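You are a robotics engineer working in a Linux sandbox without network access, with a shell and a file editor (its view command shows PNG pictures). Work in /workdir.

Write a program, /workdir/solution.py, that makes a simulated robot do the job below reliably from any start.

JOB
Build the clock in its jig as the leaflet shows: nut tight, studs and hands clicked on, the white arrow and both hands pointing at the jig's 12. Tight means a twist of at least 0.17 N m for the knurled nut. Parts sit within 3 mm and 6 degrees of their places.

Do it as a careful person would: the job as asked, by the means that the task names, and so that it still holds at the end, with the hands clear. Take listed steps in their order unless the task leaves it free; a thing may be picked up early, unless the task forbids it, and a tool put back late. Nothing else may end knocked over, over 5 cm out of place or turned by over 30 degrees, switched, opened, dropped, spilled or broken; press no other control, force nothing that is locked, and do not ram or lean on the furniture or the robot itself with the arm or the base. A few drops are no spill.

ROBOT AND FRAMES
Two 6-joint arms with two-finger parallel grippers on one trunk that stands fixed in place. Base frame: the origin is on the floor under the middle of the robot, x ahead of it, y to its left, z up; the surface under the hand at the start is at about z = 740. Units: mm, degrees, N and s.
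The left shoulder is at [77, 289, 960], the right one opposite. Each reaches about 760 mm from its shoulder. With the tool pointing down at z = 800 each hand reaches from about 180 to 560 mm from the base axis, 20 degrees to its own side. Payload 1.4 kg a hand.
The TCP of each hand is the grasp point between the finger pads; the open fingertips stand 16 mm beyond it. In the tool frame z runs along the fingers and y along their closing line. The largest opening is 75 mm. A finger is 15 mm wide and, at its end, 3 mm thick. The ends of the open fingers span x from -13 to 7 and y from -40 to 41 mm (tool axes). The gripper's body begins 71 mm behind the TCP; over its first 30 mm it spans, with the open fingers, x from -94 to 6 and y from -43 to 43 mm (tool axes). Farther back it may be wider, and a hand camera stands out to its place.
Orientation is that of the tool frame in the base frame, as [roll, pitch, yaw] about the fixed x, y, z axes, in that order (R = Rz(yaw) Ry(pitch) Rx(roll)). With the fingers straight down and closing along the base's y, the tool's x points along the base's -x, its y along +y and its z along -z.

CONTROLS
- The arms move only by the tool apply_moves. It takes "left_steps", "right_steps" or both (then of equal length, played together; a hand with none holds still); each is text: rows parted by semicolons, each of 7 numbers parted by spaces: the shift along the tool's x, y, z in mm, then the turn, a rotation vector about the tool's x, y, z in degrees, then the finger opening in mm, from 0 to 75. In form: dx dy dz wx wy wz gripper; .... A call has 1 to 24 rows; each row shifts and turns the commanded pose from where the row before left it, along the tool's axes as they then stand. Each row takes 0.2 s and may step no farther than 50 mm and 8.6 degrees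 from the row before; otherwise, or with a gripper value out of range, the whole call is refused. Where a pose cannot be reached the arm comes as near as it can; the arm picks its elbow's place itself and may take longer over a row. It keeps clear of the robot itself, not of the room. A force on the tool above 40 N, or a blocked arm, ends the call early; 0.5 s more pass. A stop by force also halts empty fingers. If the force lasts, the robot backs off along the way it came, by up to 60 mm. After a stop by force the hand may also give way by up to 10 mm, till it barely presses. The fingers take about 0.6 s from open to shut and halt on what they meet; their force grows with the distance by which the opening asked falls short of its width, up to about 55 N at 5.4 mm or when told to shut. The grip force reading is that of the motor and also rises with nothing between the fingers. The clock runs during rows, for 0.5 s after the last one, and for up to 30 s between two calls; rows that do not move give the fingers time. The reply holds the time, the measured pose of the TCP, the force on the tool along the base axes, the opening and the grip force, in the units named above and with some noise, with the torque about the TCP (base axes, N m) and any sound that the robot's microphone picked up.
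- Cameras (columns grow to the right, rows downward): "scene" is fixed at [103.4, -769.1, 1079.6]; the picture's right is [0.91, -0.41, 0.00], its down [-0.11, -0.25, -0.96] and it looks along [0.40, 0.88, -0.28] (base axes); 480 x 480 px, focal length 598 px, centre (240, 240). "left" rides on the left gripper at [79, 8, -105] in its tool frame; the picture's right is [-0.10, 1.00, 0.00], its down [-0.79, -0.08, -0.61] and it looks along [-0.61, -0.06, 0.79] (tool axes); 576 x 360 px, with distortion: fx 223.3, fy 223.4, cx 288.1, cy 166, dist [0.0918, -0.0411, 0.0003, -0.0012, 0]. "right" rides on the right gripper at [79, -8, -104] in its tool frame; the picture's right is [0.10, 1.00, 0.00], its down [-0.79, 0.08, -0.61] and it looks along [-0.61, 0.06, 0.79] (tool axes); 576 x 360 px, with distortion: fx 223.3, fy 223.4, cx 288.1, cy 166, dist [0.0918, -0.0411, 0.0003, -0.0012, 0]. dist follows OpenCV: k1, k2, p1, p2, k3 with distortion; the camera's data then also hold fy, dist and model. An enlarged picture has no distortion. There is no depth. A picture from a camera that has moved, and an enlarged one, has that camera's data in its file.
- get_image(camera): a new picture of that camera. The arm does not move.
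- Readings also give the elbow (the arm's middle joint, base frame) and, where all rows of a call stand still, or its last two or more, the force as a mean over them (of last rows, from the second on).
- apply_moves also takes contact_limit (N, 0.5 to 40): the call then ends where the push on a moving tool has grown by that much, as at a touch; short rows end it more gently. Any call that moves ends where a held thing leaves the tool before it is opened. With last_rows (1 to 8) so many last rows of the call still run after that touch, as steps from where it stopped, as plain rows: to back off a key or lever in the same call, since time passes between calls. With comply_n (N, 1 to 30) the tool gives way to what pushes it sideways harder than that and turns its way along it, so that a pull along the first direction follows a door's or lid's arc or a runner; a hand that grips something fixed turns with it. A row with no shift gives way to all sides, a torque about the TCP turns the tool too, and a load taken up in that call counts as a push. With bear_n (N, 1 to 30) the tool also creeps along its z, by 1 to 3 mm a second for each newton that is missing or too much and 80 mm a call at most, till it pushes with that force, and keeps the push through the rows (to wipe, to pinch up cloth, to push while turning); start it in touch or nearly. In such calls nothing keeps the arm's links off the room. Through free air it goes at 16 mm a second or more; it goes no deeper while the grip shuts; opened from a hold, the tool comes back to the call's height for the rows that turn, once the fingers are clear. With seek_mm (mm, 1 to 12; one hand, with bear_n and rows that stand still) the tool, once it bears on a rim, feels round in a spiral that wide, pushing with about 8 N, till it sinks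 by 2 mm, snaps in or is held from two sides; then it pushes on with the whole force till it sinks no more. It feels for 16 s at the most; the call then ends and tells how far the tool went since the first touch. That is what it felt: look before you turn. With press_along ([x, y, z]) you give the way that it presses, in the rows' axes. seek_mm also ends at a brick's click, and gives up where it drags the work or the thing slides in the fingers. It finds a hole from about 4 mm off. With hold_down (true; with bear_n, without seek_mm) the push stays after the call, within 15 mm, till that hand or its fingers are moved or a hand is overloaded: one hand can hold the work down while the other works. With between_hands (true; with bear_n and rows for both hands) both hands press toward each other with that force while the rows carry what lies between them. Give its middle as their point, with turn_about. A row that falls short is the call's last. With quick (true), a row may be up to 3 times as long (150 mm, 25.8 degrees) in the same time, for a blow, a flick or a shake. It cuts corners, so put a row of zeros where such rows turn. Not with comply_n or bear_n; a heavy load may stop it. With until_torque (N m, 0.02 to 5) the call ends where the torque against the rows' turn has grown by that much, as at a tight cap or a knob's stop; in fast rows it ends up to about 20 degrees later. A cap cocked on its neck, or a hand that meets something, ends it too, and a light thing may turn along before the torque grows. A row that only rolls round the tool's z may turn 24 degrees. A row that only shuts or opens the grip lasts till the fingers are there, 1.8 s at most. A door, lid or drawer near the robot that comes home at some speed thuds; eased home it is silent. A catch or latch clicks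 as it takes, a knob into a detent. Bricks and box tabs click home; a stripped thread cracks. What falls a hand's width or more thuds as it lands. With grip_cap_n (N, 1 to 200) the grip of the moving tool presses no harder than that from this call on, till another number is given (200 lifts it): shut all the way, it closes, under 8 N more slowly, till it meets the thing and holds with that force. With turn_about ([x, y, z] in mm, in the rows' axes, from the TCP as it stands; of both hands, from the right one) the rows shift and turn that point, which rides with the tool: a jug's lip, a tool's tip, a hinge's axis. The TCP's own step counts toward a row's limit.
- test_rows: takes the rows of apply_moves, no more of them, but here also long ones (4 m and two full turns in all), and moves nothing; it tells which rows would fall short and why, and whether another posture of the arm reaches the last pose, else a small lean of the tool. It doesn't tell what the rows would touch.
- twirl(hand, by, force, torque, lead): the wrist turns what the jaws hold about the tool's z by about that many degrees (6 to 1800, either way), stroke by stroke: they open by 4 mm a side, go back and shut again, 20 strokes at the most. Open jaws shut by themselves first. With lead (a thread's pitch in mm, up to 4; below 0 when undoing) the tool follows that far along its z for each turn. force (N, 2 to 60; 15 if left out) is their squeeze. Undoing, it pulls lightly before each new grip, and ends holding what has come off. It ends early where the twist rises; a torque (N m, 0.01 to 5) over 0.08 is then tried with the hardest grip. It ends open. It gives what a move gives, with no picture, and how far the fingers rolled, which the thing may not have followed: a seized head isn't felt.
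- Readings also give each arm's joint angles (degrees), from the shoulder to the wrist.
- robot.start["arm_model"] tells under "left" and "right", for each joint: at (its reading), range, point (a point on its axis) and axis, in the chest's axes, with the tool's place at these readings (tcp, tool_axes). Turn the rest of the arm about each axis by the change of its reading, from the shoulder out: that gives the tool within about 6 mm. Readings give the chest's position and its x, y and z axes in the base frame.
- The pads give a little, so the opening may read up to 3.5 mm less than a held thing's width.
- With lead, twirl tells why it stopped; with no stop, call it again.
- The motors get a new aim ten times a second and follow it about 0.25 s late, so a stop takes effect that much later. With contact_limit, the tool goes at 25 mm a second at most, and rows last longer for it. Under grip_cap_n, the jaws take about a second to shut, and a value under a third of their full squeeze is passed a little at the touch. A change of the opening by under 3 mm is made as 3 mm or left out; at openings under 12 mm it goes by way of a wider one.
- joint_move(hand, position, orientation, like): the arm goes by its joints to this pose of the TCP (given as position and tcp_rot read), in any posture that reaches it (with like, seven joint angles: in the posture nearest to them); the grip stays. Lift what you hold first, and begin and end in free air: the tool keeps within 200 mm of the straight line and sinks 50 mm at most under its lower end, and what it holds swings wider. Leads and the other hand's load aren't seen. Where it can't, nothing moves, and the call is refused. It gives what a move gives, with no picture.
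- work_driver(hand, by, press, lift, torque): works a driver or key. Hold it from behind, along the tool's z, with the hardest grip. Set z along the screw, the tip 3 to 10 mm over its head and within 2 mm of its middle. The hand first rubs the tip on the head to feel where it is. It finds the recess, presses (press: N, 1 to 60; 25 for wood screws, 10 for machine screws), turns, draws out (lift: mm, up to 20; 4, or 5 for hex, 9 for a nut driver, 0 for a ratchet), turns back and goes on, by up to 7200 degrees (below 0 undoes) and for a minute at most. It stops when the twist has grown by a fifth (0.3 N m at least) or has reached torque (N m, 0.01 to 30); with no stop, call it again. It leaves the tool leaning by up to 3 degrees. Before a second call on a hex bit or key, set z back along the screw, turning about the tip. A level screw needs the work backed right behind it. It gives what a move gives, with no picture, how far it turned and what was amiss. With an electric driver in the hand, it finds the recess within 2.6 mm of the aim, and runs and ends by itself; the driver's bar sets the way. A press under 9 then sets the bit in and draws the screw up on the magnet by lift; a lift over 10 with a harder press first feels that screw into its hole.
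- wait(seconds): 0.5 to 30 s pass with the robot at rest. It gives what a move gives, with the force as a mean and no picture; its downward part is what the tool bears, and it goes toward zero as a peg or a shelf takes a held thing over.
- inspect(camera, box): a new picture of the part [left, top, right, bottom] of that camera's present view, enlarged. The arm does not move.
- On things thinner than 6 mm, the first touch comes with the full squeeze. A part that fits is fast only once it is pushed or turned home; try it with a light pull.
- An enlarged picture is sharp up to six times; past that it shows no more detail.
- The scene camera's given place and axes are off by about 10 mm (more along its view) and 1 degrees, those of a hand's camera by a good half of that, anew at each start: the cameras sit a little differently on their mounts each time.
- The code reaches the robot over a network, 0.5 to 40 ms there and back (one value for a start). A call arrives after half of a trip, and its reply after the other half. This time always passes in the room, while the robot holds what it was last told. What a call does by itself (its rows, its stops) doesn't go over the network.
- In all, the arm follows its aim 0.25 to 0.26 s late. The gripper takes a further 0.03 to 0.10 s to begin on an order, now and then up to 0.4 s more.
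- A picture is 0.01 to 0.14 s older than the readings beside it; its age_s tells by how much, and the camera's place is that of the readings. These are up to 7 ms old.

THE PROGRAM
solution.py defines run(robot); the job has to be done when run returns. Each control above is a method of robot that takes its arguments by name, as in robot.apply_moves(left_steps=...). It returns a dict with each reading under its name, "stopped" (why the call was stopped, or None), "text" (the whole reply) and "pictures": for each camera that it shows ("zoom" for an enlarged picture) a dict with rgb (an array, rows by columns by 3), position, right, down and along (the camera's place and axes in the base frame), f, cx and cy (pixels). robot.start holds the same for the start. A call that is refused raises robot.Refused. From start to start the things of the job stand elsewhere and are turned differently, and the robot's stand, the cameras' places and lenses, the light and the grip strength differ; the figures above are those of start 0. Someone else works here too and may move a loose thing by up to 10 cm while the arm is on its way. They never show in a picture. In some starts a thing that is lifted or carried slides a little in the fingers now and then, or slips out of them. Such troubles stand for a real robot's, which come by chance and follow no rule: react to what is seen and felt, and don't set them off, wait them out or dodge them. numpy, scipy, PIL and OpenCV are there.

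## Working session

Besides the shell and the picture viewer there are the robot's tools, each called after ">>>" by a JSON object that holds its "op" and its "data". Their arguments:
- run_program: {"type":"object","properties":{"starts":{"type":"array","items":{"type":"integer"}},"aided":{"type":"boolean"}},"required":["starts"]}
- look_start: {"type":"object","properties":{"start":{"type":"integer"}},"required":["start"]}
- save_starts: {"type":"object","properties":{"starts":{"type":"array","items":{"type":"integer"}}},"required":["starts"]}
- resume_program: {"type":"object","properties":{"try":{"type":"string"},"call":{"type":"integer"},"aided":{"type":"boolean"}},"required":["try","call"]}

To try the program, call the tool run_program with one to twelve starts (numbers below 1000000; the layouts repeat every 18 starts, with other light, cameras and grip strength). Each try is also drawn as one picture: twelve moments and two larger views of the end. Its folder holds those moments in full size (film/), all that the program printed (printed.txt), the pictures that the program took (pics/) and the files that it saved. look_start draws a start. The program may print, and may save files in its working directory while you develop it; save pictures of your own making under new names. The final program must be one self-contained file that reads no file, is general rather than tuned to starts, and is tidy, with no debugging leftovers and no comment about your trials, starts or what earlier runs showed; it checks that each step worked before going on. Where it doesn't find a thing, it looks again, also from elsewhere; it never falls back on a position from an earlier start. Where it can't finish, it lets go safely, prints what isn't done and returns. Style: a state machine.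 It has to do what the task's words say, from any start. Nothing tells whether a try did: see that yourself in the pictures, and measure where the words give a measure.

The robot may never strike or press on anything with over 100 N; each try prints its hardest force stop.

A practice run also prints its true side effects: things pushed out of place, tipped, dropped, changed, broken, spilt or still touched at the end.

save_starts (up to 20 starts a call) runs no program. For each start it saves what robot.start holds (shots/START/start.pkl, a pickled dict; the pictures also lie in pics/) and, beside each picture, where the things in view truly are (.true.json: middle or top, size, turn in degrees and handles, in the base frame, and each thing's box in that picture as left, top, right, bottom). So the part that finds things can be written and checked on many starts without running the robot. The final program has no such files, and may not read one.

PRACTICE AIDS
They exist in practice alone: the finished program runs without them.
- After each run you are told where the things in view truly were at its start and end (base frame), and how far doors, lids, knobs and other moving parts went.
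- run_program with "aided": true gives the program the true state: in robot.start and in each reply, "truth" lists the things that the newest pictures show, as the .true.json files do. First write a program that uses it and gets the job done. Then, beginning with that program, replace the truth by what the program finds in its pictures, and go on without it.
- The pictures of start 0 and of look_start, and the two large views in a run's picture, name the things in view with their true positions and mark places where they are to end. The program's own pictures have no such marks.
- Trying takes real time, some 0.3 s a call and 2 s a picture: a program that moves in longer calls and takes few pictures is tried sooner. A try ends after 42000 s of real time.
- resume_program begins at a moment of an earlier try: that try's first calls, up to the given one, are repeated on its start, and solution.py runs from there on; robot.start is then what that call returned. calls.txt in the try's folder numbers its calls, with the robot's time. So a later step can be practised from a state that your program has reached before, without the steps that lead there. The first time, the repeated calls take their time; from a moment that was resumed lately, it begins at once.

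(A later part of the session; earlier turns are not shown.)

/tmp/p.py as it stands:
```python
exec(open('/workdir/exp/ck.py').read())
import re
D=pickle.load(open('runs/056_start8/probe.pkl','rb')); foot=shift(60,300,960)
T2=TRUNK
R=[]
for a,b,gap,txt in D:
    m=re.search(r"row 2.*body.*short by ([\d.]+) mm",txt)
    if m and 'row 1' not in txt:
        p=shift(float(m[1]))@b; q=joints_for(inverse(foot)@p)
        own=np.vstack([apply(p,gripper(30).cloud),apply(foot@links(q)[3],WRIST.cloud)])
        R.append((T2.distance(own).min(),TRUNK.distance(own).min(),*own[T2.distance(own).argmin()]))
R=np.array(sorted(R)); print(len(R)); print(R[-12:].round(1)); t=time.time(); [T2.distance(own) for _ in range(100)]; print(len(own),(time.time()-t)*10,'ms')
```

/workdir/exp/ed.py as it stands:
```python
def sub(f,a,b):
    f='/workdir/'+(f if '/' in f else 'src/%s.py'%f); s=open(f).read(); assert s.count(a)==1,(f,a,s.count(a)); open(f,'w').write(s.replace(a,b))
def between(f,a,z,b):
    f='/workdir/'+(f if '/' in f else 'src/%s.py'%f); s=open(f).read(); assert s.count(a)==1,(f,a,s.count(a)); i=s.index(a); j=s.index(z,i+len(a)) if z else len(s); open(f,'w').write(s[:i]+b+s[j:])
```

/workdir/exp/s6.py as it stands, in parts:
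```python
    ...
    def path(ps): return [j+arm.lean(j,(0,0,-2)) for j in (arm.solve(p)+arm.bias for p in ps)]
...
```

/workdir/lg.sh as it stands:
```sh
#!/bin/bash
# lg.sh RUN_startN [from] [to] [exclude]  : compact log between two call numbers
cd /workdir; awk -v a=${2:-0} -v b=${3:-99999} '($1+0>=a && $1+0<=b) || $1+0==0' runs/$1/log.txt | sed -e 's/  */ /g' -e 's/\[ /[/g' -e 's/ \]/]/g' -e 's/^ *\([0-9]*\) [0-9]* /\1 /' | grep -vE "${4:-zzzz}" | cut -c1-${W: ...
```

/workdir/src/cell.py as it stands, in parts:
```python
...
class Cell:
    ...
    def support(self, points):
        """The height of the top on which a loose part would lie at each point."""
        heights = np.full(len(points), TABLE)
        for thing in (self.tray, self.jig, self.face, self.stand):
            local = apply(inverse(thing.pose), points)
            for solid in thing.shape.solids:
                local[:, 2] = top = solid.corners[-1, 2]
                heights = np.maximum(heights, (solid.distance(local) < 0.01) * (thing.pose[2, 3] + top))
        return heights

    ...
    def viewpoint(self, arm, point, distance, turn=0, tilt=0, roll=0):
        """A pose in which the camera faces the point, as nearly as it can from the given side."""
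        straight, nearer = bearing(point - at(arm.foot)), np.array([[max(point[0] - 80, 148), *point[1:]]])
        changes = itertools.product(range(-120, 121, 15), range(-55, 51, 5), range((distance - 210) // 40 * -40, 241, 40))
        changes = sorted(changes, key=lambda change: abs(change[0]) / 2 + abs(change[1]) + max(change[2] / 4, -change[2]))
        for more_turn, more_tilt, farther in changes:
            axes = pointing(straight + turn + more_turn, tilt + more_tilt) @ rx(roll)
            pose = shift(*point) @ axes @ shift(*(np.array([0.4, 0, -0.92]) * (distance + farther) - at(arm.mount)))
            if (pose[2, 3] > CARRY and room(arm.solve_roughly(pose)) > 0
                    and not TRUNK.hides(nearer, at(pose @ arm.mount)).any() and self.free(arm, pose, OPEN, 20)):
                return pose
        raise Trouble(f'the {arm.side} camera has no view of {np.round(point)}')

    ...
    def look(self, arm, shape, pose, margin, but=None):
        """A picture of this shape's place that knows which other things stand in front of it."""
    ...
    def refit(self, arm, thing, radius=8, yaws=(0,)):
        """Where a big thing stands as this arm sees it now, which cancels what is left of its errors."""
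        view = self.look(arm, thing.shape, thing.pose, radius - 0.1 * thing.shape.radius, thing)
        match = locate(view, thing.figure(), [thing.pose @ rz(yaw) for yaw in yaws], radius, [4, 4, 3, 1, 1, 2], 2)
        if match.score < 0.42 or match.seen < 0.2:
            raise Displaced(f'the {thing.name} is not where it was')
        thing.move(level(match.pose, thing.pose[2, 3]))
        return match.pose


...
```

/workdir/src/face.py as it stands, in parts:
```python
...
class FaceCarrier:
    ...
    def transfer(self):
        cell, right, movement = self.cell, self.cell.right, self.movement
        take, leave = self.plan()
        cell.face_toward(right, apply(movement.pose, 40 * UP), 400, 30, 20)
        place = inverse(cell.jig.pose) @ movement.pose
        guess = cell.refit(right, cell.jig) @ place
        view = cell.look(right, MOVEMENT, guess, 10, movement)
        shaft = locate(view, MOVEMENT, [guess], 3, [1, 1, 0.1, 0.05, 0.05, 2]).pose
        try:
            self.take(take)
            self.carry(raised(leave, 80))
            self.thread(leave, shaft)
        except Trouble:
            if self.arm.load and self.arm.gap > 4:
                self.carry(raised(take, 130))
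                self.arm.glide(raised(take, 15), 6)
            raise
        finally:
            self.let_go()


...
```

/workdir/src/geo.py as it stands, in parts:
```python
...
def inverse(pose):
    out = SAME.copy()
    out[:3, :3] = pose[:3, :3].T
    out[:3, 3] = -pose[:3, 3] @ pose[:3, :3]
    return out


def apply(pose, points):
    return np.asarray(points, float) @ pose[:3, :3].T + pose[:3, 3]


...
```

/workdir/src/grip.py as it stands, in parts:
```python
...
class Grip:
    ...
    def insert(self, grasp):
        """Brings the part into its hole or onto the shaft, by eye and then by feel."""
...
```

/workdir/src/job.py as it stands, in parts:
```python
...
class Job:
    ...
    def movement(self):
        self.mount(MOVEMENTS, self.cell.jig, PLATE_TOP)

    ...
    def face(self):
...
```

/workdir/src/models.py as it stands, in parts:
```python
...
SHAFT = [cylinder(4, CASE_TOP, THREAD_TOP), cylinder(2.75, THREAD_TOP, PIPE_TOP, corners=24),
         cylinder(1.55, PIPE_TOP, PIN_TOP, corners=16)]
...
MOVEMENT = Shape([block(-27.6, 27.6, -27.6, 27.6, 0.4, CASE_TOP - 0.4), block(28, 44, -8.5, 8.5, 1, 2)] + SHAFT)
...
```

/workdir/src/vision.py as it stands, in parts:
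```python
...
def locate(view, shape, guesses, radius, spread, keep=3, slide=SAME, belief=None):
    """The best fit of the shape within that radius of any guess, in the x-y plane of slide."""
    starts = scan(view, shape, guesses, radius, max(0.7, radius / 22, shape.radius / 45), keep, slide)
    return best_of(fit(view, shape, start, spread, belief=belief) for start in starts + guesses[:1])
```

View /workdir/view/a.png

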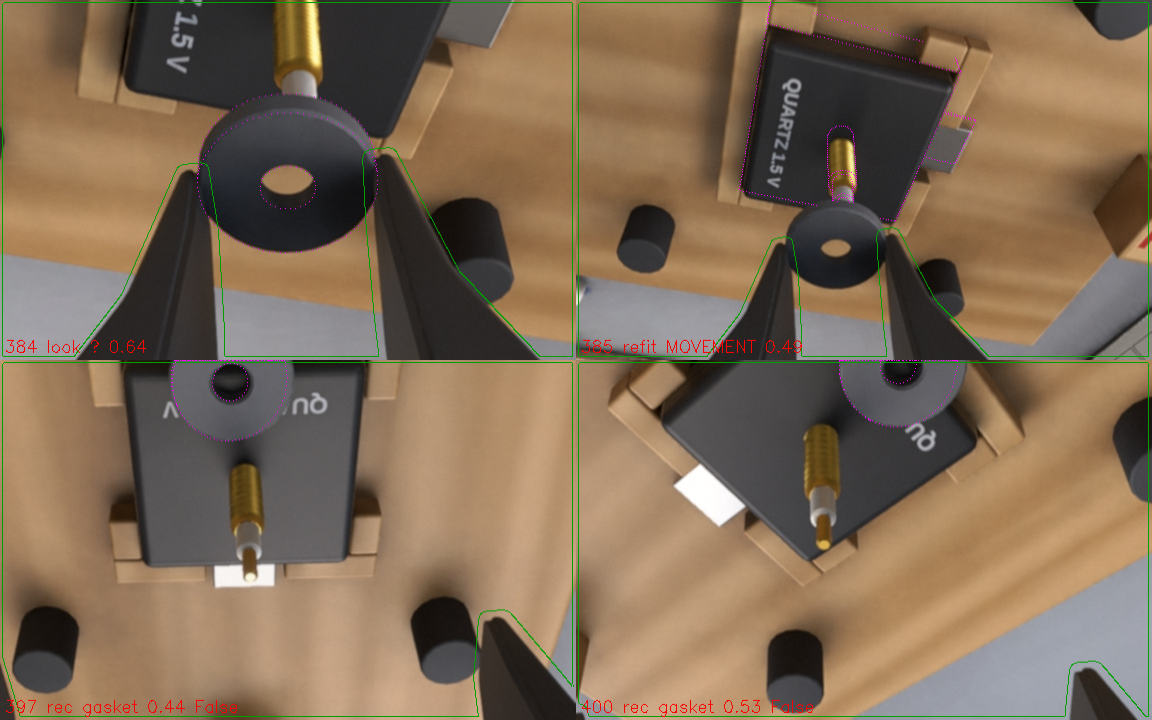

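```bash
cd /workdir && cat > /tmp/e1.py <<'EOF'
import sys; sys.path.insert(0,'exp')
from ed import *
sub('src/cell.py', """        for thing in (self.tray, self.jig, self.face, self.stand):
            local = apply(inverse(thing.pose), points)
            for solid in thing.shape.solids:
""", """        for thing in (self.tray, self.jig, self.face, self.stand, *self.jig.mounted):
            local = apply(inverse(thing.pose), points)
            for solid in (solid for solid in thing.shape.solids if solid not in SHAFT):
""")
sub('src/cell.py', """        \"\"\"Where a big thing stands as this arm sees it now, which cancels what is left of its errors.\"\"\"
""", """        \"\"\"Where a big thing stands as this arm sees it now, which cancels what is left of its errors.\"\"\"
        if thing.shape is MOVEMENT:     # it has little play in its nest, whose edges look much like its own
            place = inverse(self.jig.pose) @ thing.pose
            guess = self.refit(arm, self.jig) @ place
            view = self.look(arm, MOVEMENT, guess, 10, thing)
            return locate(view, MOVEMENT, [guess], 3, [1, 1, 0.1, 0.05, 0.05, 2]).pose
""")
sub('src/face.py', """        place = inverse(cell.jig.pose) @ movement.pose
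        guess = cell.refit(right, cell.jig) @ place
        view = cell.look(right, MOVEMENT, guess, 10, movement)
        shaft = locate(view, MOVEMENT, [guess], 3, [1, 1, 0.1, 0.05, 0.05, 2]).pose
""", """        shaft = cell.refit(right, movement)
""")
sub('src/cell.py', """        changes = itertools.product(range(-120, 121, 15), range(-55, 51, 5), range((distance - 210) // 40 * -40, 241, 40))
        changes = sorted(changes, key=lambda change: abs(change[0]) / 2 + abs(change[1]) + max(change[2] / 4, -change[2]))
        for more_turn, more_tilt, farther in changes:
""", """        ranges = range(-120, 121, 15), range(-55, 51, 5), range((distance - 210) // 40 * -40, 241, 40)
        changes = sorted(itertools.product(*ranges), key=lambda by: abs(by[0]) / 2 + abs(by[1]) + max(by[2] / 4, -by[2]))
        for more_turn, more_tilt, farther in changes:
""")
EOF
python3 /tmp/e1.py; cat exp/p1.py; cat build.sh; ls runs/068_start54/*.pkl; cat src/vision.py
```

```text
# ---- dev driver: logs and checkpoints
def _wrap(owner,name,before=None,after=None):
    f=getattr(owner,name) if owner else globals()[name]
    def g(*a,**k):
        if before: before(*a,**k)
        r=f(*a,**k)
        if after: after(r,*a,**k)
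        return r
    if owner: setattr(owner,name,g)
    else: globals()[name]=g
def P(p): return '%s y%.0f l%.1f'%(at(p).round(1),yaw_of(p),lean_of(p))
def G(g):
    t=np.degrees(np.arcsin(np.clip(-g.pose[2,0],-1,1)))
    return '%s@%s h%.0f t%.0f %s'%(g.arm.side[0],at(g.rest.pose).round(),bearing(-g.pose[:,0]),t,g.rest.base.name if g.rest.base else '')
_print=print
def print(*a,**k):
    if k: _print(*a,**k)
    else: say('PRINT',*a)
def st(arm,tag,goal=None):
    say('  ',tag,arm.side[0],(apply(arm.pose(),TIP[0])-apply(goal,TIP[0])).round(1) if goal is not None else at(arm.pose()).round(1),'F',arm.force,'gap %.1f'%arm.gap)
_wrap(Planner,'route',after=lambda r,s,part,goals,*c: say('plan',*c,part.name,at(part.pose).round(1),'y%.0f l%.0f'%part.kind.stance(part.pose),' > '.join(G(g) for g in r)))
_wrap(Fitter,'transfer',before=lambda s,part,a,b: say('LEG',part.name,'l%.0f'%lean_of(part.pose),G(a),'>',G(b)))
_wrap(Arm,'reach',after=lambda r,s,pose,*a,**k: st(s,'reach',pose))
_wrap(Grip,'placing',after=lambda r,s,*a: setattr(Dev,'goal',r))
_wrap(Arm,'lower',after=lambda r,s,z: st(s,'LOWER %.1f'%(s.pose()[2,3]-z),Dev.goal if s.load else None))
_wrap(Grip,'work_in',after=lambda r,s,g: st(s.arm,'WORKED %s %.1f'%(s.kind.name,r),g))
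_wrap(Arm,'stir',after=lambda r,s,pose,*a,**k: st(s,'stir',pose))
_wrap(Arm,'set_opening',after=lambda r,s,*a,**k: st(s,'opening %.0f'%s.opening))
_wrap(Arm,'settle',after=lambda r,s,pose,force=(0,0,0),*a,**k: sys._getframe(2).f_code.co_name in('work_in','press','pick','lay','thread','nudge_face') and st(s,'settle %s %s'%(sys._getframe(2).f_code.co_name,np.round(force,1)),pose))
_wrap(Grip,'watch',after=lambda r,s,*a: say('   held vs plan',(at(s.held)-at(s.planned)).round(1),to_step(s.held@inverse(s.planned))[3:].round(1)))
def _rf(r,*a,**k):
    f=sys._getframe(2)
_wrap(Grip,'seen_against',after=lambda e,s,*a: say('   SEEN',np.r_[apply(e,s.kind.foot)[:2],e[2,3]].round(1),'y%.1f'%yaw_of(e) if s.kind.pointed else ''))
_wrap(Grip,'touch_off',after=lambda r,s,g,goal,place: say('   TOUCH',(at(r)-at(place)).round(1)))
_wrap(Grip,'feel_in',after=lambda r,s,*a: say('   FELT',s.kind.name,r))
_wrap(Grip,'play',after=lambda r,s,*a: say('   play',at(r).round(1)))
_wrap(NutDriver,'turn',after=lambda r,s,p,**k: say('   TURN',len(p),r,s.arm.torque[2]))
_wrap(Job,'face_in_jig',after=lambda r,s: say('   INJIG',r.round(1)))
_wrap(Fitter,'misfit',after=lambda r,s,arm,part,*a: say('MISFIT',part.name,r))
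_wrap(Fitter,'install',before=lambda s,kind,*a: save(Dev.job,'install '+kind.name))
_cred=Finder.credible
def _c(view,kind,m,seen):
    r=_cred(view,kind,m,seen)
    if r or seen<.5:
        say('   recognise',kind.name,bool(r),'%.2f/%.2f/%.2f'%(m.score,m.weakest,m.seen),P(m.pose)); overlay(view,[(kind.shape,m.pose)],'rec %s %.2f %s'%(kind.name,m.score,bool(r)),'rec')
        with open('views.pkl','ab') as f: pickle.dump(('recognise',_names()[id(kind.shape)],m.pose,m.score,[pack(view)]),f)
    return r
Finder.credible=staticmethod(_c)
SKIP=open('/workdir/exp/SKIP').read().split()
for _s in list(State)[:-1]:
    def _b(job,_s=_s):
        save(job,'STATE '+_s.name)
        if _s.name==STOP: raise KeyboardInterrupt
    if _s.name in SKIP: setattr(Job,_s.name.lower(),lambda job:None)
    _wrap(Job,_s.name.lower(),before=_b)
STOP=open('/workdir/exp/STOP').read().strip()
Job.TRIES=3
def run(robot):
    spy=Spy(robot)
    if RESUME:
        Dev.job=restore(RESUME)
        for a in Dev.job.cell.arms: a.offsets=getattr(a,'offsets',0.01*np.eye(6,7))
    else: Dev.job=Job(spy)
    try: Dev.job.run()
    except KeyboardInterrupt: say('stopped for development')
    except Exception: say(traceback.format_exc()); _print(traceback.format_exc()[-200:])
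    say('END real %.0f cpu %.0f'%(time.time()-Dev.t0,time.process_time()))
#!/bin/bash
# build.sh final | build.sh exp/file.py [checkpoint]
cd /workdir
for p in $(cat src/ORDER); do cat src/$p.py; done > solution.py
if [ "$1" != final ]; then cat src/dev.py >> solution.py; echo "RESUME='${2:+/workdir/$2}'" >> solution.py; cat exp/h.py $1 >> solution.py; fi
python3 -m py_compile solution.py && (python3 -m pyflakes solution.py 2>/dev/null; wc -l solution.py)
runs/068_start54/ck_0.pkl
runs/068_start54/ck_1051.pkl
runs/068_start54/ck_1531.pkl
runs/068_start54/ck_251.pkl
runs/068_start54/ck_341.pkl
runs/068_start54/ck_572.pkl
runs/068_start54/ck_91.pkl
runs/068_start54/ck_915.pkl
runs/068_start54/views.pkl


# ---------------------------------------------------------------- pictures

def camera_pose(picture):
    pose = shift(*picture['position'])
    axes = np.c_[picture['right'], picture['down'], picture['along']]
    pose[:3, :3] = Rotation.from_matrix(axes).as_matrix()
    return pose


class View:
    """An enlarged picture of a hand camera, with the place that it was taken from."""

    BINS = 8

    def __init__(self, arm, picture):
        self.arm, self.joints = arm, arm.joints
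        self.eye, self.tool = arm.camera(), arm.pose()
        self.focal, self.centre = picture['f'], np.array([picture['cx'], picture['cy']]) - 0.5
        lab = cv2.cvtColor(picture['rgb'].astype(np.float32) / 255, cv2.COLOR_RGB2Lab)
        self.lab = cv2.GaussianBlur(lab, (0, 0), 0.9)
        self.size = np.array(lab.shape[1::-1])
        steps = self.lab[::4, 2::4] - self.lab[::4, :-2:4]
        self.grain = 1.0 + 1.5 * np.median(np.linalg.norm(steps, axis=2))
        self.clear = np.pad(np.ones(self.size[::-1] - 6, np.uint8), 3)
        self.screens = []       # solids, each with its pose, that may stand in front of what is sought

    def cover(self, shape, pose, margin):
        """Marks the pixels that this shape hides."""
        for solid in shape.solids:
            corners = apply(pose, solid.corners)
            if self.depth(corners).min() > 15:
                cv2.fillConvexPoly(self.clear, self.hull(corners), 0)
                cv2.polylines(self.clear, [self.hull(corners)], True, 0, 2 * round(margin) + 1)

    def hull(self, points):
        return cv2.convexHull(self.project(points).round().astype(np.int32))

    def tint(self, points):
        """The middling colour between these points."""
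        inside = cv2.fillConvexPoly(np.zeros_like(self.clear), self.hull(points), 1) & self.clear
        return np.median(self.lab[inside > 0], axis=0) if inside.any() else np.zeros(3)

    def depth(self, points):
        return (points - at(self.eye)) @ self.eye[:3, 2]

    def scale(self, point):
        """Pixels for each mm at this point."""
        return self.focal / max(self.depth(point), 10)

    def project(self, points):
        local = (points - at(self.eye)) @ self.eye[:3, :3]
        return local[..., :2] / np.maximum(local[..., 2:], 1) * self.focal + self.centre

    def ground(self, pixels, height):
        """Where the rays of these pixels meet the level plane at this height."""
        flat = (np.asarray(pixels, float) - self.centre) / self.focal
        rays = flat @ self.eye[:3, :2].T + self.eye[:3, 2]
        return at(self.eye) + rays * (height - self.eye[2, 3]) / np.minimum(rays[..., 2:], -1e-3)

    def index(self, pixels):
        whole = np.clip(np.round(pixels), 0, self.size - 1).astype(int)
        return whole[..., 1], whole[..., 0]

    def shows(self, points):
        return self.clear[self.index(self.project(points))] > 0

    def contour(self, points, along):
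        """The pixels of these edge points, the edges' normals in the picture, and their pixels for each mm."""
        pixels = self.project(points)
        runs = self.project(points + along) - pixels
        lengths = np.hypot(runs[..., 0], runs[..., 1]) + 1e-9
        return pixels, runs[..., ::-1] * [1, -1] / lengths[..., None], lengths

    def outline(self, shape, pose):
        points, along = shape.outline(apply(inverse(pose), at(self.eye)))
        points, along = apply(pose, points), along @ pose[:3, :3].T
        for solid, place in self.screens:
            shows = ~solid.hides(apply(inverse(place), points), apply(inverse(place), at(self.eye)), 0.6)
            points, along = points[shows], along[shows]
        return points, along

    def nearest_edges(self, pixels, normals, reach):
        """How far along each normal the likeliest edge lies, and how plain it is (0 to 1)."""
        offsets = np.arange(-round(reach) - 1, round(reach) + 1.1, 0.5)
        spots = (pixels[:, None] + offsets[:, None] * normals[:, None]).astype(np.float32)
        colours = cv2.remap(self.lab, spots[..., 0], spots[..., 1], cv2.INTER_CUBIC,
                            borderMode=cv2.BORDER_REPLICATE)
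        slope = np.linalg.norm(colours[:, 2:] - colours[:, :-2], axis=2)
        before, here, after, offsets = slope[:, :-2], slope[:, 1:-1], slope[:, 2:], offsets[2:-2]
        peaks = (here >= before) & (here > after) & (self.clear[self.index(spots[:, 2:-2])] > 0)
        merit = peaks * here / (here + 2 * self.grain) * np.exp(-(offsets / reach) ** 2)
        best = np.arange(len(pixels)), merit.argmax(axis=1)
        before, here, after = before[best], here[best], after[best]
        fine = 0.25 * np.clip((before - after) / (before - 2 * here + after - 1e-9), -1, 1)
        return offsets[best[1]] + fine, peaks[best] * here ** 2 / (here ** 2 + self.grain ** 2)

    def edge_maps(self, slack):
        """For each direction of the normal: how plain an edge lies within slack pixels."""
        dx, dy = (cv2.Sobel(self.lab, -1, *order, scale=1 / 8) for order in ((1, 0), (0, 1)))
        xx, xy, yy = (np.einsum('ijk,ijk->ij', a, b) for a, b in ((dx, dx), (dx, dy), (dy, dy)))
        power = xx + yy + 1e-6
        plain = self.clear * power / (power + np.float32(1.5 * self.grain) ** 2)
        width = 2 * round(slack) + 1
        maps = []
        for angle in np.arange(self.BINS, dtype=np.float32) * np.pi / self.BINS:
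            c, s = np.cos(angle), np.sin(angle)
            share = (c * c * xx + 2 * c * s * xy + s * s * yy) / power
            spread = cv2.dilate(plain * np.maximum(4 * share - 3, 0), np.ones((width, width)))
            maps.append(cv2.blur(spread, (width, width)))
        return np.where(self.clear > 0, maps, 0.3)

    def blobs(self, colour, radius):
        """The pixels of spots of about this radius that are nearer to the colour than their ground."""
        shrink = 6 / radius
        like = -np.linalg.norm((self.lab - np.float32(colour)) * np.float32([0.8, 1.3, 1.3]), axis=2)
        like = cv2.resize(like, None, fx=shrink, fy=shrink, interpolation=cv2.INTER_AREA)
        odd = cv2.morphologyEx(like, cv2.MORPH_TOPHAT, cv2.getStructuringElement(cv2.MORPH_ELLIPSE, (19, 19)))
        odd = cv2.GaussianBlur(cv2.morphologyEx(odd, cv2.MORPH_OPEN, np.ones((3, 3))), (0, 0), 3)
        return self.peaks(odd, 9, 3.5)

    def rounds(self, radius):
        """The pixels that have edges all round them at about this radius."""
        maps, width = self.edge_maps(0.2 * radius), 2 * round(radius) + 1
        rim = circle(radius, 0, corners=2 * self.BINS).round().astype(int)
        share = np.mean([np.roll(maps[i % self.BINS], (-y, -x), (0, 1)) for i, (x, y, _) in enumerate(rim)], axis=0)
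        return self.peaks(share, width, 0.35)

    def peaks(self, heights, width, least):
        """The pixels at the peaks of a map of this view, the highest first."""
        peaks = (heights >= cv2.dilate(heights, np.ones((width, width)))) & (heights > least)
        pixels = (np.argwhere(peaks)[np.argsort(-heights[peaks]), ::-1] + 0.5) * self.size / heights.shape[::-1]
        return pixels[self.clear[self.index(pixels)] > 0]

    def whiteness(self, points):
        colours = self.lab[self.index(self.project(points))]
        return colours[:, 0] - np.hypot(colours[:, 1], colours[:, 2])

    def facing(self, pose, mark, period, inked, screen=None):
        """Turns the pose by whole periods till that share of the mark lies on white; also tells how clearly."""
        middle = mark.mean(axis=0)
        edge = np.vstack(np.linspace(mark, np.roll(mark, 1, axis=0), 20)) - middle
        inside = middle + np.vstack([share * edge for share in (0.25, 0.5, 0.75)])
        poses, contrasts = [pose @ rz(yaw) for yaw in range(0, 360, period)], []
        for turned in poses:
            light, ground = (self.whiteness(apply(turned, spots)) for spots in (inside, middle + edge + 4 * unit(edge)))
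            shows = self.shows(apply(turned, inside))
            if screen:
                shows &= ~screen.hides(inside, apply(inverse(turned), at(self.eye)))
            contrasts.append(np.quantile(light[shows], 1 - inked) - np.median(ground) if shows.mean() > 0.3 else 0)
        return poses[np.argmax(contrasts)], np.ptp(np.sort(contrasts)[-2:])


# score: how much of the outline lies on edges; weakest: the same for its worst sides; evidence: the
# length of outline that speaks for the pose, less that against it; seen: how much is in the picture.
Match = collections.namedtuple('Match', 'pose score weakest evidence seen information')
GLARE = 0.25                # a thing may look this much bigger or smaller without being nearer or farther


def scan(view, shape, guesses, radius, step, keep, slide):
    """Slides each guessed pose over a disc; returns the few that lie best on the picture's edges."""
    line = np.arange(-round(radius / step), round(radius / step) + 1) * step
    shifts = np.array([(x, y) for x in line for y in line if np.hypot(x, y) <= radius + step / 2])
    shifts = shifts @ slide[:3, :2].T
    maps = view.edge_maps(0.6 * step * view.scale(at(guesses[0])))
    found = []
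    for pose in guesses:
        points, along = view.outline(shape, pose)
        if not len(points):
            continue
        some = np.linspace(0, len(points) - 1, min(len(points), 45 + round(shape.radius / 3))).astype(int)
        pixels, normals, _ = view.contour(points[some] + shifts[:, None], along[some])
        bins = np.round(np.arctan2(normals[..., 1], normals[..., 0]) * view.BINS / np.pi).astype(int)
        scores = maps[(bins % view.BINS, *view.index(pixels))].mean(axis=1)
        for _ in range(keep):
            best = scores.argmax()
            found.append((scores[best], shift(*shifts[best]) @ pose))
            scores = scores * (np.linalg.norm(shifts - shifts[best], axis=1) > 2.5 * step)
    return [pose for _, pose in sorted(found, key=lambda entry: -entry[0])[:keep]]


def fit(view, shape, guess, spread, reaches=(10, 7, 5, 3, 2, 2), belief=None):
    """Draws the shape's outline onto the edges in the view, beginning at the guess.

    spread: how far the shape may lie from the guess, or else from the belief and along its axes.
    """
    frame = shift(*at(guess)) if belief is None else belief
    step = np.r_[apply(inverse(frame), at(guess)), 0, 0, 0]
    seat = inverse(frame @ from_step(step)) @ guess
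    glare = np.r_[(at(guess) - at(view.eye)) @ frame[:3, :3], 0, 0, 0] * GLARE / shape.radius
    prior = np.linalg.inv(np.diag(np.square(spread)) + np.outer(glare, glare))
    outline, along = view.outline(shape, guess)
    whole = len(shape.outline(apply(inverse(guess), at(view.eye)))[0]) if view.screens else len(outline)
    coarse = max(1, view.scale(at(guess)) / 5)
    for reach in coarse * np.array(reaches):
        pose = frame @ from_step(step) @ seat
        moved = pose @ inverse(guess)
        shown = view.shows(apply(moved, outline))
        if not shown.any():
            return Match(pose, 0, 0, 0, 0, np.zeros((6, 6)))
        points = apply(moved, outline[shown])
        pixels, normals, lengths = view.contour(points, along[shown] @ moved[:3, :3].T)
        offsets, plain = view.nearest_edges(pixels, normals, reach)
        inward = -((pixels - view.centre) * normals).sum(axis=1)
        rates = np.c_[view.focal * normals, inward] @ view.eye[:3, :3].T / view.depth(points)[:, None]
        turns = np.radians(np.cross(points - at(pose), rates))
        rates = np.c_[rates @ frame[:3, :3], turns @ frame[:3, :3]]
        weights = plain / (1 + (2.5 * offsets / reach) ** 2) ** 2 / (reach / coarse) ** 2
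        information = rates.T @ (rates * weights[:, None])
        step += np.linalg.solve(information + prior, rates.T @ (offsets * weights) - prior @ step)
    lengths = lengths / view.scale(at(guess))
    support = lengths * plain * np.exp(-(offsets / (1.5 * coarse)) ** 2)
    washed_out = view.lab[view.index(pixels)][:, 0] > 97
    lengths = np.where(washed_out, 0.5 * (lengths + support), lengths)
    sides = (bearing((pixels - pixels.mean(axis=0)).T) % 360 // 45).astype(int) % 8
    shares = (np.bincount(sides, support, 8) + 0.25) / (np.bincount(sides, lengths, 8) + 0.5)
    pose = frame @ from_step(np.square(spread) * (prior @ step)) @ seat
    return Match(pose, support.sum() / (lengths.sum() + 3), np.sort(shares)[:3].mean(),
                 support.sum() - 0.3 * lengths.sum(), shown.sum() / whole, information)


def best_of(matches):
    return max(matches, key=lambda match: match.score * min(1.0, 0.4 + match.seen))


def locate(view, shape, guesses, radius, spread, keep=3, slide=SAME, belief=None):
    """The best fit of the shape within that radius of any guess, in the x-y plane of slide."""
    starts = scan(view, shape, guesses, radius, max(0.7, radius / 22, shape.radius / 45), keep, slide)
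    return best_of(fit(view, shape, start, spread, belief=belief) for start in starts + guesses[:1])
```

```bash
cd /workdir && echo ARROW > exp/STOP && ./build.sh exp/p1.py runs/068_start54/ck_341.pkl
```

```text
2464 solution.py
```

>>> {"op": "resume_program", "data": {"try": "068_start54", "call": 341}}

```text
start 54: the program ran to its end; ended at 588 s after 102 calls; force stops 0; side effects: none; picture: runs/069_start54/film.png
truly, at the start (base frame, mm): clock jig middle [518.0, 140.0, 764.0], turned -90.0 degrees; clock movement middle [444.0, -337.0, 772.0], turned 74.0 degrees; rubber gasket middle [413.0, -263.0, 759.0], turned -90.0 degrees; poured clock face middle [497.0, 480.0, 782.0], turned -72.0 degrees; brass washer middle [348.0, -262.0, 758.0], turned -90.0 degrees; knurled nut middle [593.0, -168.0, 754.0], turned 44.0 degrees; quarter stud middle [289.0, -68.0, 748.0], turned 93.0 degrees; hour stud middle [377.0, -119.0, 759.0], turned -90.0 degrees; hour stud middle [420.0, -163.0, 759.0], turned -90.0 degrees; quarter stud middle [273.0, -215.0, 748.0], turned -90.0 degrees; hour stud middle [405.0, 12.0, 746.0], turned -23.0 degrees; hour stud middle [281.0, -110.0, 746.0], turned -115.0 degrees; quarter stud middle [376.0, -163.0, 759.0], turned -90.0 degrees; hour stud middle [457.0, -185.0, 755.0], turned -107.0 degrees; hour stud middle [398.0, -35.0, 748.0], turned 133.0 degrees; quarter stud middle [453.0, -126.0, 757.0], turned -123.0 degrees
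truly, at the end (base frame, mm): clock jig middle [518.0, 140.0, 764.0], turned -90.0 degrees; clock movement middle [515.0, 141.0, 790.0], turned -90.0 degrees; rubber gasket middle [508.0, 141.0, 780.0], turned -71.0 degrees; poured clock face middle [507.0, 141.0, 785.0], turned -116.0 degrees; brass washer middle [348.0, -262.0, 758.0], turned -90.0 degrees; knurled nut middle [593.0, -168.0, 754.0], turned 44.0 degrees; quarter stud middle [289.0, -68.0, 748.0], turned 93.0 degrees; hour stud middle [377.0, -119.0, 759.0], turned -90.0 degrees; hour stud middle [420.0, -163.0, 759.0], turned -90.0 degrees; quarter stud middle [273.0, -215.0, 748.0], turned -90.0 degrees; hour stud middle [405.0, 12.0, 746.0], turned -23.0 degrees; hour stud middle [281.0, -110.0, 746.0], turned -115.0 degrees; quarter stud middle [376.0, -163.0, 759.0], turned -90.0 degrees; hour stud middle [457.0, -185.0, 755.0], turned -107.0 degrees; hour stud middle [398.0, -35.0, 748.0], turned 133.0 degrees; quarter stud middle [453.0, -126.0, 757.0], turned -123.0 degrees
```

```bash
cd /workdir && ./lg.sh 069_start54 40 110 | cut -c1-200; cat exp/o.py
```

```text
import sys,glob,cv2,numpy as np
# o.py RUN_startK COLS call...   saved overlays -> view/a.png
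ims=[cv2.resize(cv2.imread(sorted(glob.glob('/workdir/runs/%s/o/%04d*'%(sys.argv[1],int(c))))[-1]),(576,360)) for c in sys.argv[3:]]; n=int(sys.argv[2])
ims+=[ims[0]*0]*(-len(ims)%n); cv2.imwrite('/workdir/view/a.png',np.vstack([np.hstack(ims[i:i+n]) for i in range(0,len(ims),n)]))
```

```bash
cd /workdir && ./lg.sh 068_start64 735 775 | cut -c1-200; echo; ./lg.sh 068_start62 1290 1330 | cut -c1-220; echo; ./lg.sh 068_start59 1010 1045 | cut -c1-220
```

```text
0 == checkpoint STATE SURVEY real 0 cpu 1
735 settle nudge_face [0 0 0] l [-2.1 1.1 -3.8] F [-0.9 0. 0.6] gap 0.0
739 see view_face FACE 0.75/0.93 [563.7 192.2 783.3] yaw 97.5 lean 0.3
740 see view_face FACE 0.85/0.68 [563.8 192.2 783.6] yaw 97.9 lean 0.1
741 see refit JIG 0.63/0.35 [564.1 192.8 738.5] yaw 97.9 lean 0.2
741 INJIG [-0.6 0.4 3.1 -0.2 0.1 -0.]
744 reach l [0.5 -0.6 2.5] F [-7.1 1.5 0.3] gap 35.6
746 reach l [0.8 -0.1 2.5] F [-5.6 0.9 0.5] gap 35.6
747 opening 0 l [563.4 192.3 811.8] F [0.97 -0.26 1.06] gap 20.9
748 >> apply_moves stopped in row 13 (left hand): the torque grew by the amount asked; the commanded pose is now the measured one
749 TURN 24 False -0.01
750 opening 36 l [564. 192.7 812.1] F [-0.55 0.01 0.] gap 35.8
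752 reach l [-0.2 -0.4 -0.2] F [1.9 -0.3 0.6] gap 35.8
753 opening 0 l [564.5 191.3 808.9] F [0.22 0.04 0.74] gap 20.4
754 TURN 1 True 0.13
755 TURN 1 True 0.24
756 TURN 1 True 0.19
757 TURN 1 True 0.29
758 TURN 1 True 0.30
759 TURN 1 True 0.39
761 opening 36 l [564.3 191.4 807.1] F [0.28 -0.26 0.97] gap 35.1
764 see refit FACE 0.23/0.60 [573.2 192.2 781.8] yaw 97.8 lean 0.3
764 PRINT TIGHTEN: the face is not where it was.
766 opening 47 l [559.1 192.7 832.8] F [4.71 -0.91 -0.35] gap 47.0
771 opening 47 r [234.3 -473. 989.4] F [0. -0.09 -0.44] gap 47.0
775 see discover TRAY 0.80/0.83 [405.5 -85.6 740.1] yaw 0.1 lean 0.1

0 == checkpoint STATE SURVEY real 0 cpu 1
1293 recognise hour hand True 0.86/0.83/1.00 [427.2 -100. 757.] y-1 l0.1
1293 plan hour hand [427.2 -100. 757.] y-1 l0 l@[427. -100. 757.] h-1 t25 > l@[430. 252. 801.] h83 t25 face
1293 LEG hour hand l0 l@[427. -100. 757.] h-1 t25 > l@[430. 252. 801.] h83 t25 face
1294 opening 29 l [384.8 -65.2 867.1] F [-0.54 0.52 -0.26] gap 29.1
1297 reach l [-0.1 1.2 0.2] F [-0.9 1.5 -0.2] gap 29.1
1298 see look HOUR_HAND 0.75/1.00 [426.3 -100. 757.2] yaw -1.3 lean 0.2
1304 reach l [0.3 1.3 -3.5] F [-2.6 3.7 -0.4] gap 29.1
1305 see look HOUR_HAND 0.76/1.00 [426.6 -99.8 757.4] yaw -1.1 lean 0.3
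1306 opening 0 l [424. -99.4 774.8] F [0.08 -0.07 -0.09] gap 23.7
1306 PRINT Trying again: the fingers missed the hour hand.
1308 opening 29 l [425.1 -99.9 777.2] F [-0.95 0.93 -0.11] gap 28.5
1309 plan hour hand [426.6 -99.8 757.4] y-1 l0 l@[427. -100. 757.] h-161 t-10 > l@[430. 252. 801.] h-77 t-10 face
1312 recognise hour hand True 0.85/0.81/1.00 [428.1 -98.3 757.4] y-1 l0.2
1312 plan hour hand [428.1 -98.3 757.4] y-1 l0 l@[428. -98. 757.] h-161 t-10 > l@[430. 252. 801.] h-77 t-10 face
1312 LEG hour hand l0 l@[428. -98. 757.] h-161 t-10 > l@[430. 252. 801.] h-77 t-10 face
1313 opening 29 l [397.9 -82.7 837.8] F [-0.65 0.79 -0.3] gap 28.8
1316 reach l [-1.9 1.7 -3.9] F [2. -3.8 -0.4] gap 28.8
1317 see look HOUR_HAND 0.84/1.00 [427.9 -99.8 758.1] yaw -1.1 lean 0.2
1321 reach l [-0.1 -0.8 -1.5] F [-0.7 2.1 -0.2] gap 28.8
1322 see look HOUR_HAND 0.85/1.00 [429.4 -98.1 758.1] yaw -1.0 lean 0.2
1324 reach l [0.3 -0.7 1.] F [-1.4 2. -0.6] gap 28.8
1325 see look HOUR_HAND 0.84/1.00 [428.5 -98.8 758.2] yaw -1.1 lean 0.2
1326 opening 0 l [427.4 -99.2 778.8] F [0.18 -0.04 0.02] gap 13.4
1330 reach l [-1. 0.3 -1.9] F [0.5 -0.7 0.1] gap 13.4

0 == checkpoint STATE SURVEY real 0 cpu 0
1012 opening 26 l [551.3 266.1 808.6] F [0.37 -0.12 -0.1] gap 25.7
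1013 == checkpoint install hour stud real 2222 cpu 89
1013 plan hour stud [451.9 -154.2 757.] y-0 l0 l@[452. -154. 757.] h-50 t30 > l@[636. 265. 788.] h0 t30 face
1016 recognise hour stud True 0.67/0.52/0.92 [453.5 -153.9 756.7] y140 l0.0
1016 plan hour stud [453.5 -153.9 756.7] y-220 l0 l@[454. -154. 757.] h-50 t30 > l@[636. 265. 788.] h0 t30 face
1016 LEG hour stud l0 l@[454. -154. 757.] h-50 t30 > l@[636. 265. 788.] h0 t30 face
1017 opening 26 l [404.4 -111.1 874.9] F [0.05 0.03 -0.12] gap 25.9
1020 reach l [-0.7 1.3 -4.4] F [-1.8 1.5 0.2] gap 25.9
1021 see look HOUR_STUD 0.65/0.87 [454.4 -152.2 756.3] yaw 139.8 lean 0.0
1023 reach l [0.6 0.5 -1.3] F [-0.3 0.5 -0.3] gap 25.9
1024 see look HOUR_STUD 0.62/0.66 [454. -152.3 756.1] yaw 139.8 lean 0.0
1025 opening 0 l [452.5 -149.1 779.3] F [0.23 -0.26 0.66] gap 0.0
1025 PRINT Trying again: the fingers missed the hour stud.
1027 opening 26 l [452.3 -148.9 777.5] F [-0.81 0.88 -0.23] gap 25.9
1028 plan hour stud [454. -152.3 756.1] y-220 l0 l@[454. -152. 756.] h-20 t35 > l@[636. 265. 788.] h0 t35 face
1031 recognise hour stud False 0.22/0.08/1.00 [451.4 -152.9 762.1] y-97 l50.0
1034 recognise hour stud False 0.10/0.07/0.68 [453.4 -151.9 756.1] y140 l0.0
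1041 recognise hour stud True 0.72/0.63/1.00 [400.7 -120.6 762.8] y32 l90.0
1043 recognise hour stud True 0.47/0.36/1.00 [349.9 -70.4 745.1] y0 l0.0
1044 plan hour stud [498.2 -154.6 756.8] y-120 l0 r@[498. -155. 757.] h20 t10 > r@[410. -21. 757.] h40 t10 tray > l@[410. -21. 757.] h-40 t10 tray > l@[522. 234. 788.] h-
```

```bash
cd /workdir && cut -c1-200 runs/069_start54/log.txt | sed -n 30,110p; echo; ./lg.sh 068_start64 775 830 | cut -c1-200; python3 exp/o.py 068_start64 2 740 764
```

```text
 384   475    see look ? 0.63/0.80 [496.1 142.2 825.7] yaw -30.0 lean 2.5
 384   475    held vs plan [2.6 0.1 1.4] [ 0.   2.3 -0. ]
 385   475    see refit JIG 0.78/0.68 [498.6 140.1 738.7] yaw 0.2 lean 0.3
 386   475    see refit MOVEMENT 0.55/0.67 [498.5 139.9 760.7] yaw 0.2 lean 0.3
 388   481    reach l [-0.4  0.  -1. ] F [ 1.7 -1.6  0.9] gap 23.9
 389   483    LOWER -0.3 l [-0.4  0.9 32.7] F [ 1.5 -0.8  1.8] gap 25.2
 390   484    settle work_in [0 0 0] l [ 0.8 -0.   0.8] F [-1.3  1.  -0.6] gap 26.0
 391   487    settle work_in [0 0 0] l [ 0.1  0.3 -1.4] F [ 3.8 -1.5 -0.2] gap 26.0
 392   490    settle work_in [0 0 0] l [0.1 0.5 0.5] F [-4.5  0.7 -0.6] gap 26.0
 392   490    WORKED gasket 1.0 l [0.1 0.5 8.6] F [-4.5  0.7 -0.6] gap 26.0
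 394   492    opening 40 l [499.4 139.4 804.6] F [-0.97  0.26 -0.25] gap 40.8
 396   493    see refit JIG 0.76/0.64 [498.7 140.4 739.5] yaw 0.3 lean 0.2
 397   493    see refit MOVEMENT 0.56/0.86 [498.7 140.1 761.4] yaw 0.3 lean 0.2
 398   493    see misfit GASKET 0.63/0.90 [499.2 140.2 777.6] yaw 0.3 lean 0.2
 398   493 MISFIT gasket [ 0.51  0.16  0.14 -0.01 -0.01  0.03]
 398   493 == checkpoint STATE FACE real 363 cpu 4
 401   499    see view_face FACE 0.81/0.97 [485.6 480.8 779.5] yaw 18.3 lean 0.3
 402   499    see view_face FACE 0.87/0.68 [485.5 480.8 779.5] yaw 18.2 lean 0.3
 408   510    see refit JIG 0.72/0.94 [499.1 140.9 738.7] yaw 0.2 lean 0.1
 409   510    see refit MOVEMENT 0.61/0.73 [499.  141.  760.7] yaw 0.2 lean 0.1
 413   525    reach l [-0.6  1.   0.1] F [ 0.  -0.6 -0.1] gap 26.8
 414   525    see refit FACE 0.72/0.84 [488.3 482.8 779.9] yaw 18.6 lean 0.4
 415   528    reach l [-0.2 -0.3 -1.1] F [-0.1  0.1 -0.1] gap 26.8
 418   533    opening 0 l [411.3 502.9 801.3] F [1.1  0.36 3.74] gap 6.0
 422   547    reach l [-1.   0.5 -6.7] F [-1.4 -0.5 -1. ] gap 5.7
 423   547    see watch FACE 0.88/0.86 [494.1 139.9 837.2] yaw -24.2 lean 11.5
 425   554    reach l [-0.5 -0.1 -1.6] F [-0.4  0.2 -1.1] gap 5.7
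 426   554    see watch FACE 0.89/0.87 [499.1 141.1 823.7] yaw -24.6 lean 10.5
 427   558    settle thread [0 0 0] l [ 0.3 -0.2  1. ] F [-0.6 -1.  -1.5] gap 5.7
 428   558    see watch FACE 0.88/0.85 [499.4 140.7 803.1] yaw -24.9 lean 10.2
 429   561    settle thread [ 0  0 -1] l [ 0.1 -1.1  3.4] F [-0.4  0.2  1.2] gap 5.7
 430   561    see watch FACE 0.87/0.85 [498.7 139.4 798.5] yaw -25.5 lean 9.5
 431   566    stir l [-0.1 -0.1  3. ] F [-0.5 -0.2 -1.8] gap 5.7
 433   568    opening 14 l [457.  210.2 815.5] F [ 0.24 -0.34 -1.81] gap 13.8
 441   588    see view_face FACE 0.79/0.98 [497.  140.8 783.1] yaw -25.7 lean 0.2
 442   588    see view_face FACE 0.85/0.66 [496.9 140.9 783.4] yaw -25.8 lean 0.1
 443   588    see refit JIG 0.75/0.34 [499.1 139.5 738.2] yaw 0.1 lean 0.1
 443   588    INJIG [ -2.1   1.5   3.2   0.   -0.1 -25.9]
 443   588 == checkpoint STATE ARROW real 475 cpu 6
 443   588 stopped for development
 443   588 END real 475 cpu 6

0 == checkpoint STATE SURVEY real 0 cpu 1
775 see discover TRAY 0.80/0.83 [405.5 -85.6 740.1] yaw 0.1 lean 0.1
776 see discover TRAY 0.81/0.81 [405.3 -85.8 740.1] yaw 0.2 lean 0.1
781 see discover JIG 0.69/0.42 [565.6 192.4 737.9] yaw 97.8 lean 0.4
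782 see discover JIG 0.61/0.39 [564.4 192.6 738.6] yaw 97.8 lean 0.1
785 see view_face FACE 0.77/0.92 [562.8 192.3 783.7] yaw 96.8 lean 0.1
786 see view_face FACE 0.85/0.68 [562.8 192.2 783.7] yaw 96.7 lean 0.1
786 == checkpoint STATE PARTS real 1559 cpu 85
800 recognise minute hand True 0.87/0.78/1.00 [509. -214.2 756.9] y0 l0.0
801 recognise quarter stud True 0.89/0.84/0.88 [476.3 -72.7 754.1] y-0 l0.0
815 recognise hour stud True 0.73/0.63/0.94 [449.6 -150. 756.7] y-79 l0.0
816 recognise hour stud True 0.68/0.58/0.89 [488.1 -116.5 754.9] y-5 l90.0
830 recognise hour hand True 0.83/0.69/1.00 [508.7 -161.7 756.8] y0 l0.0
```

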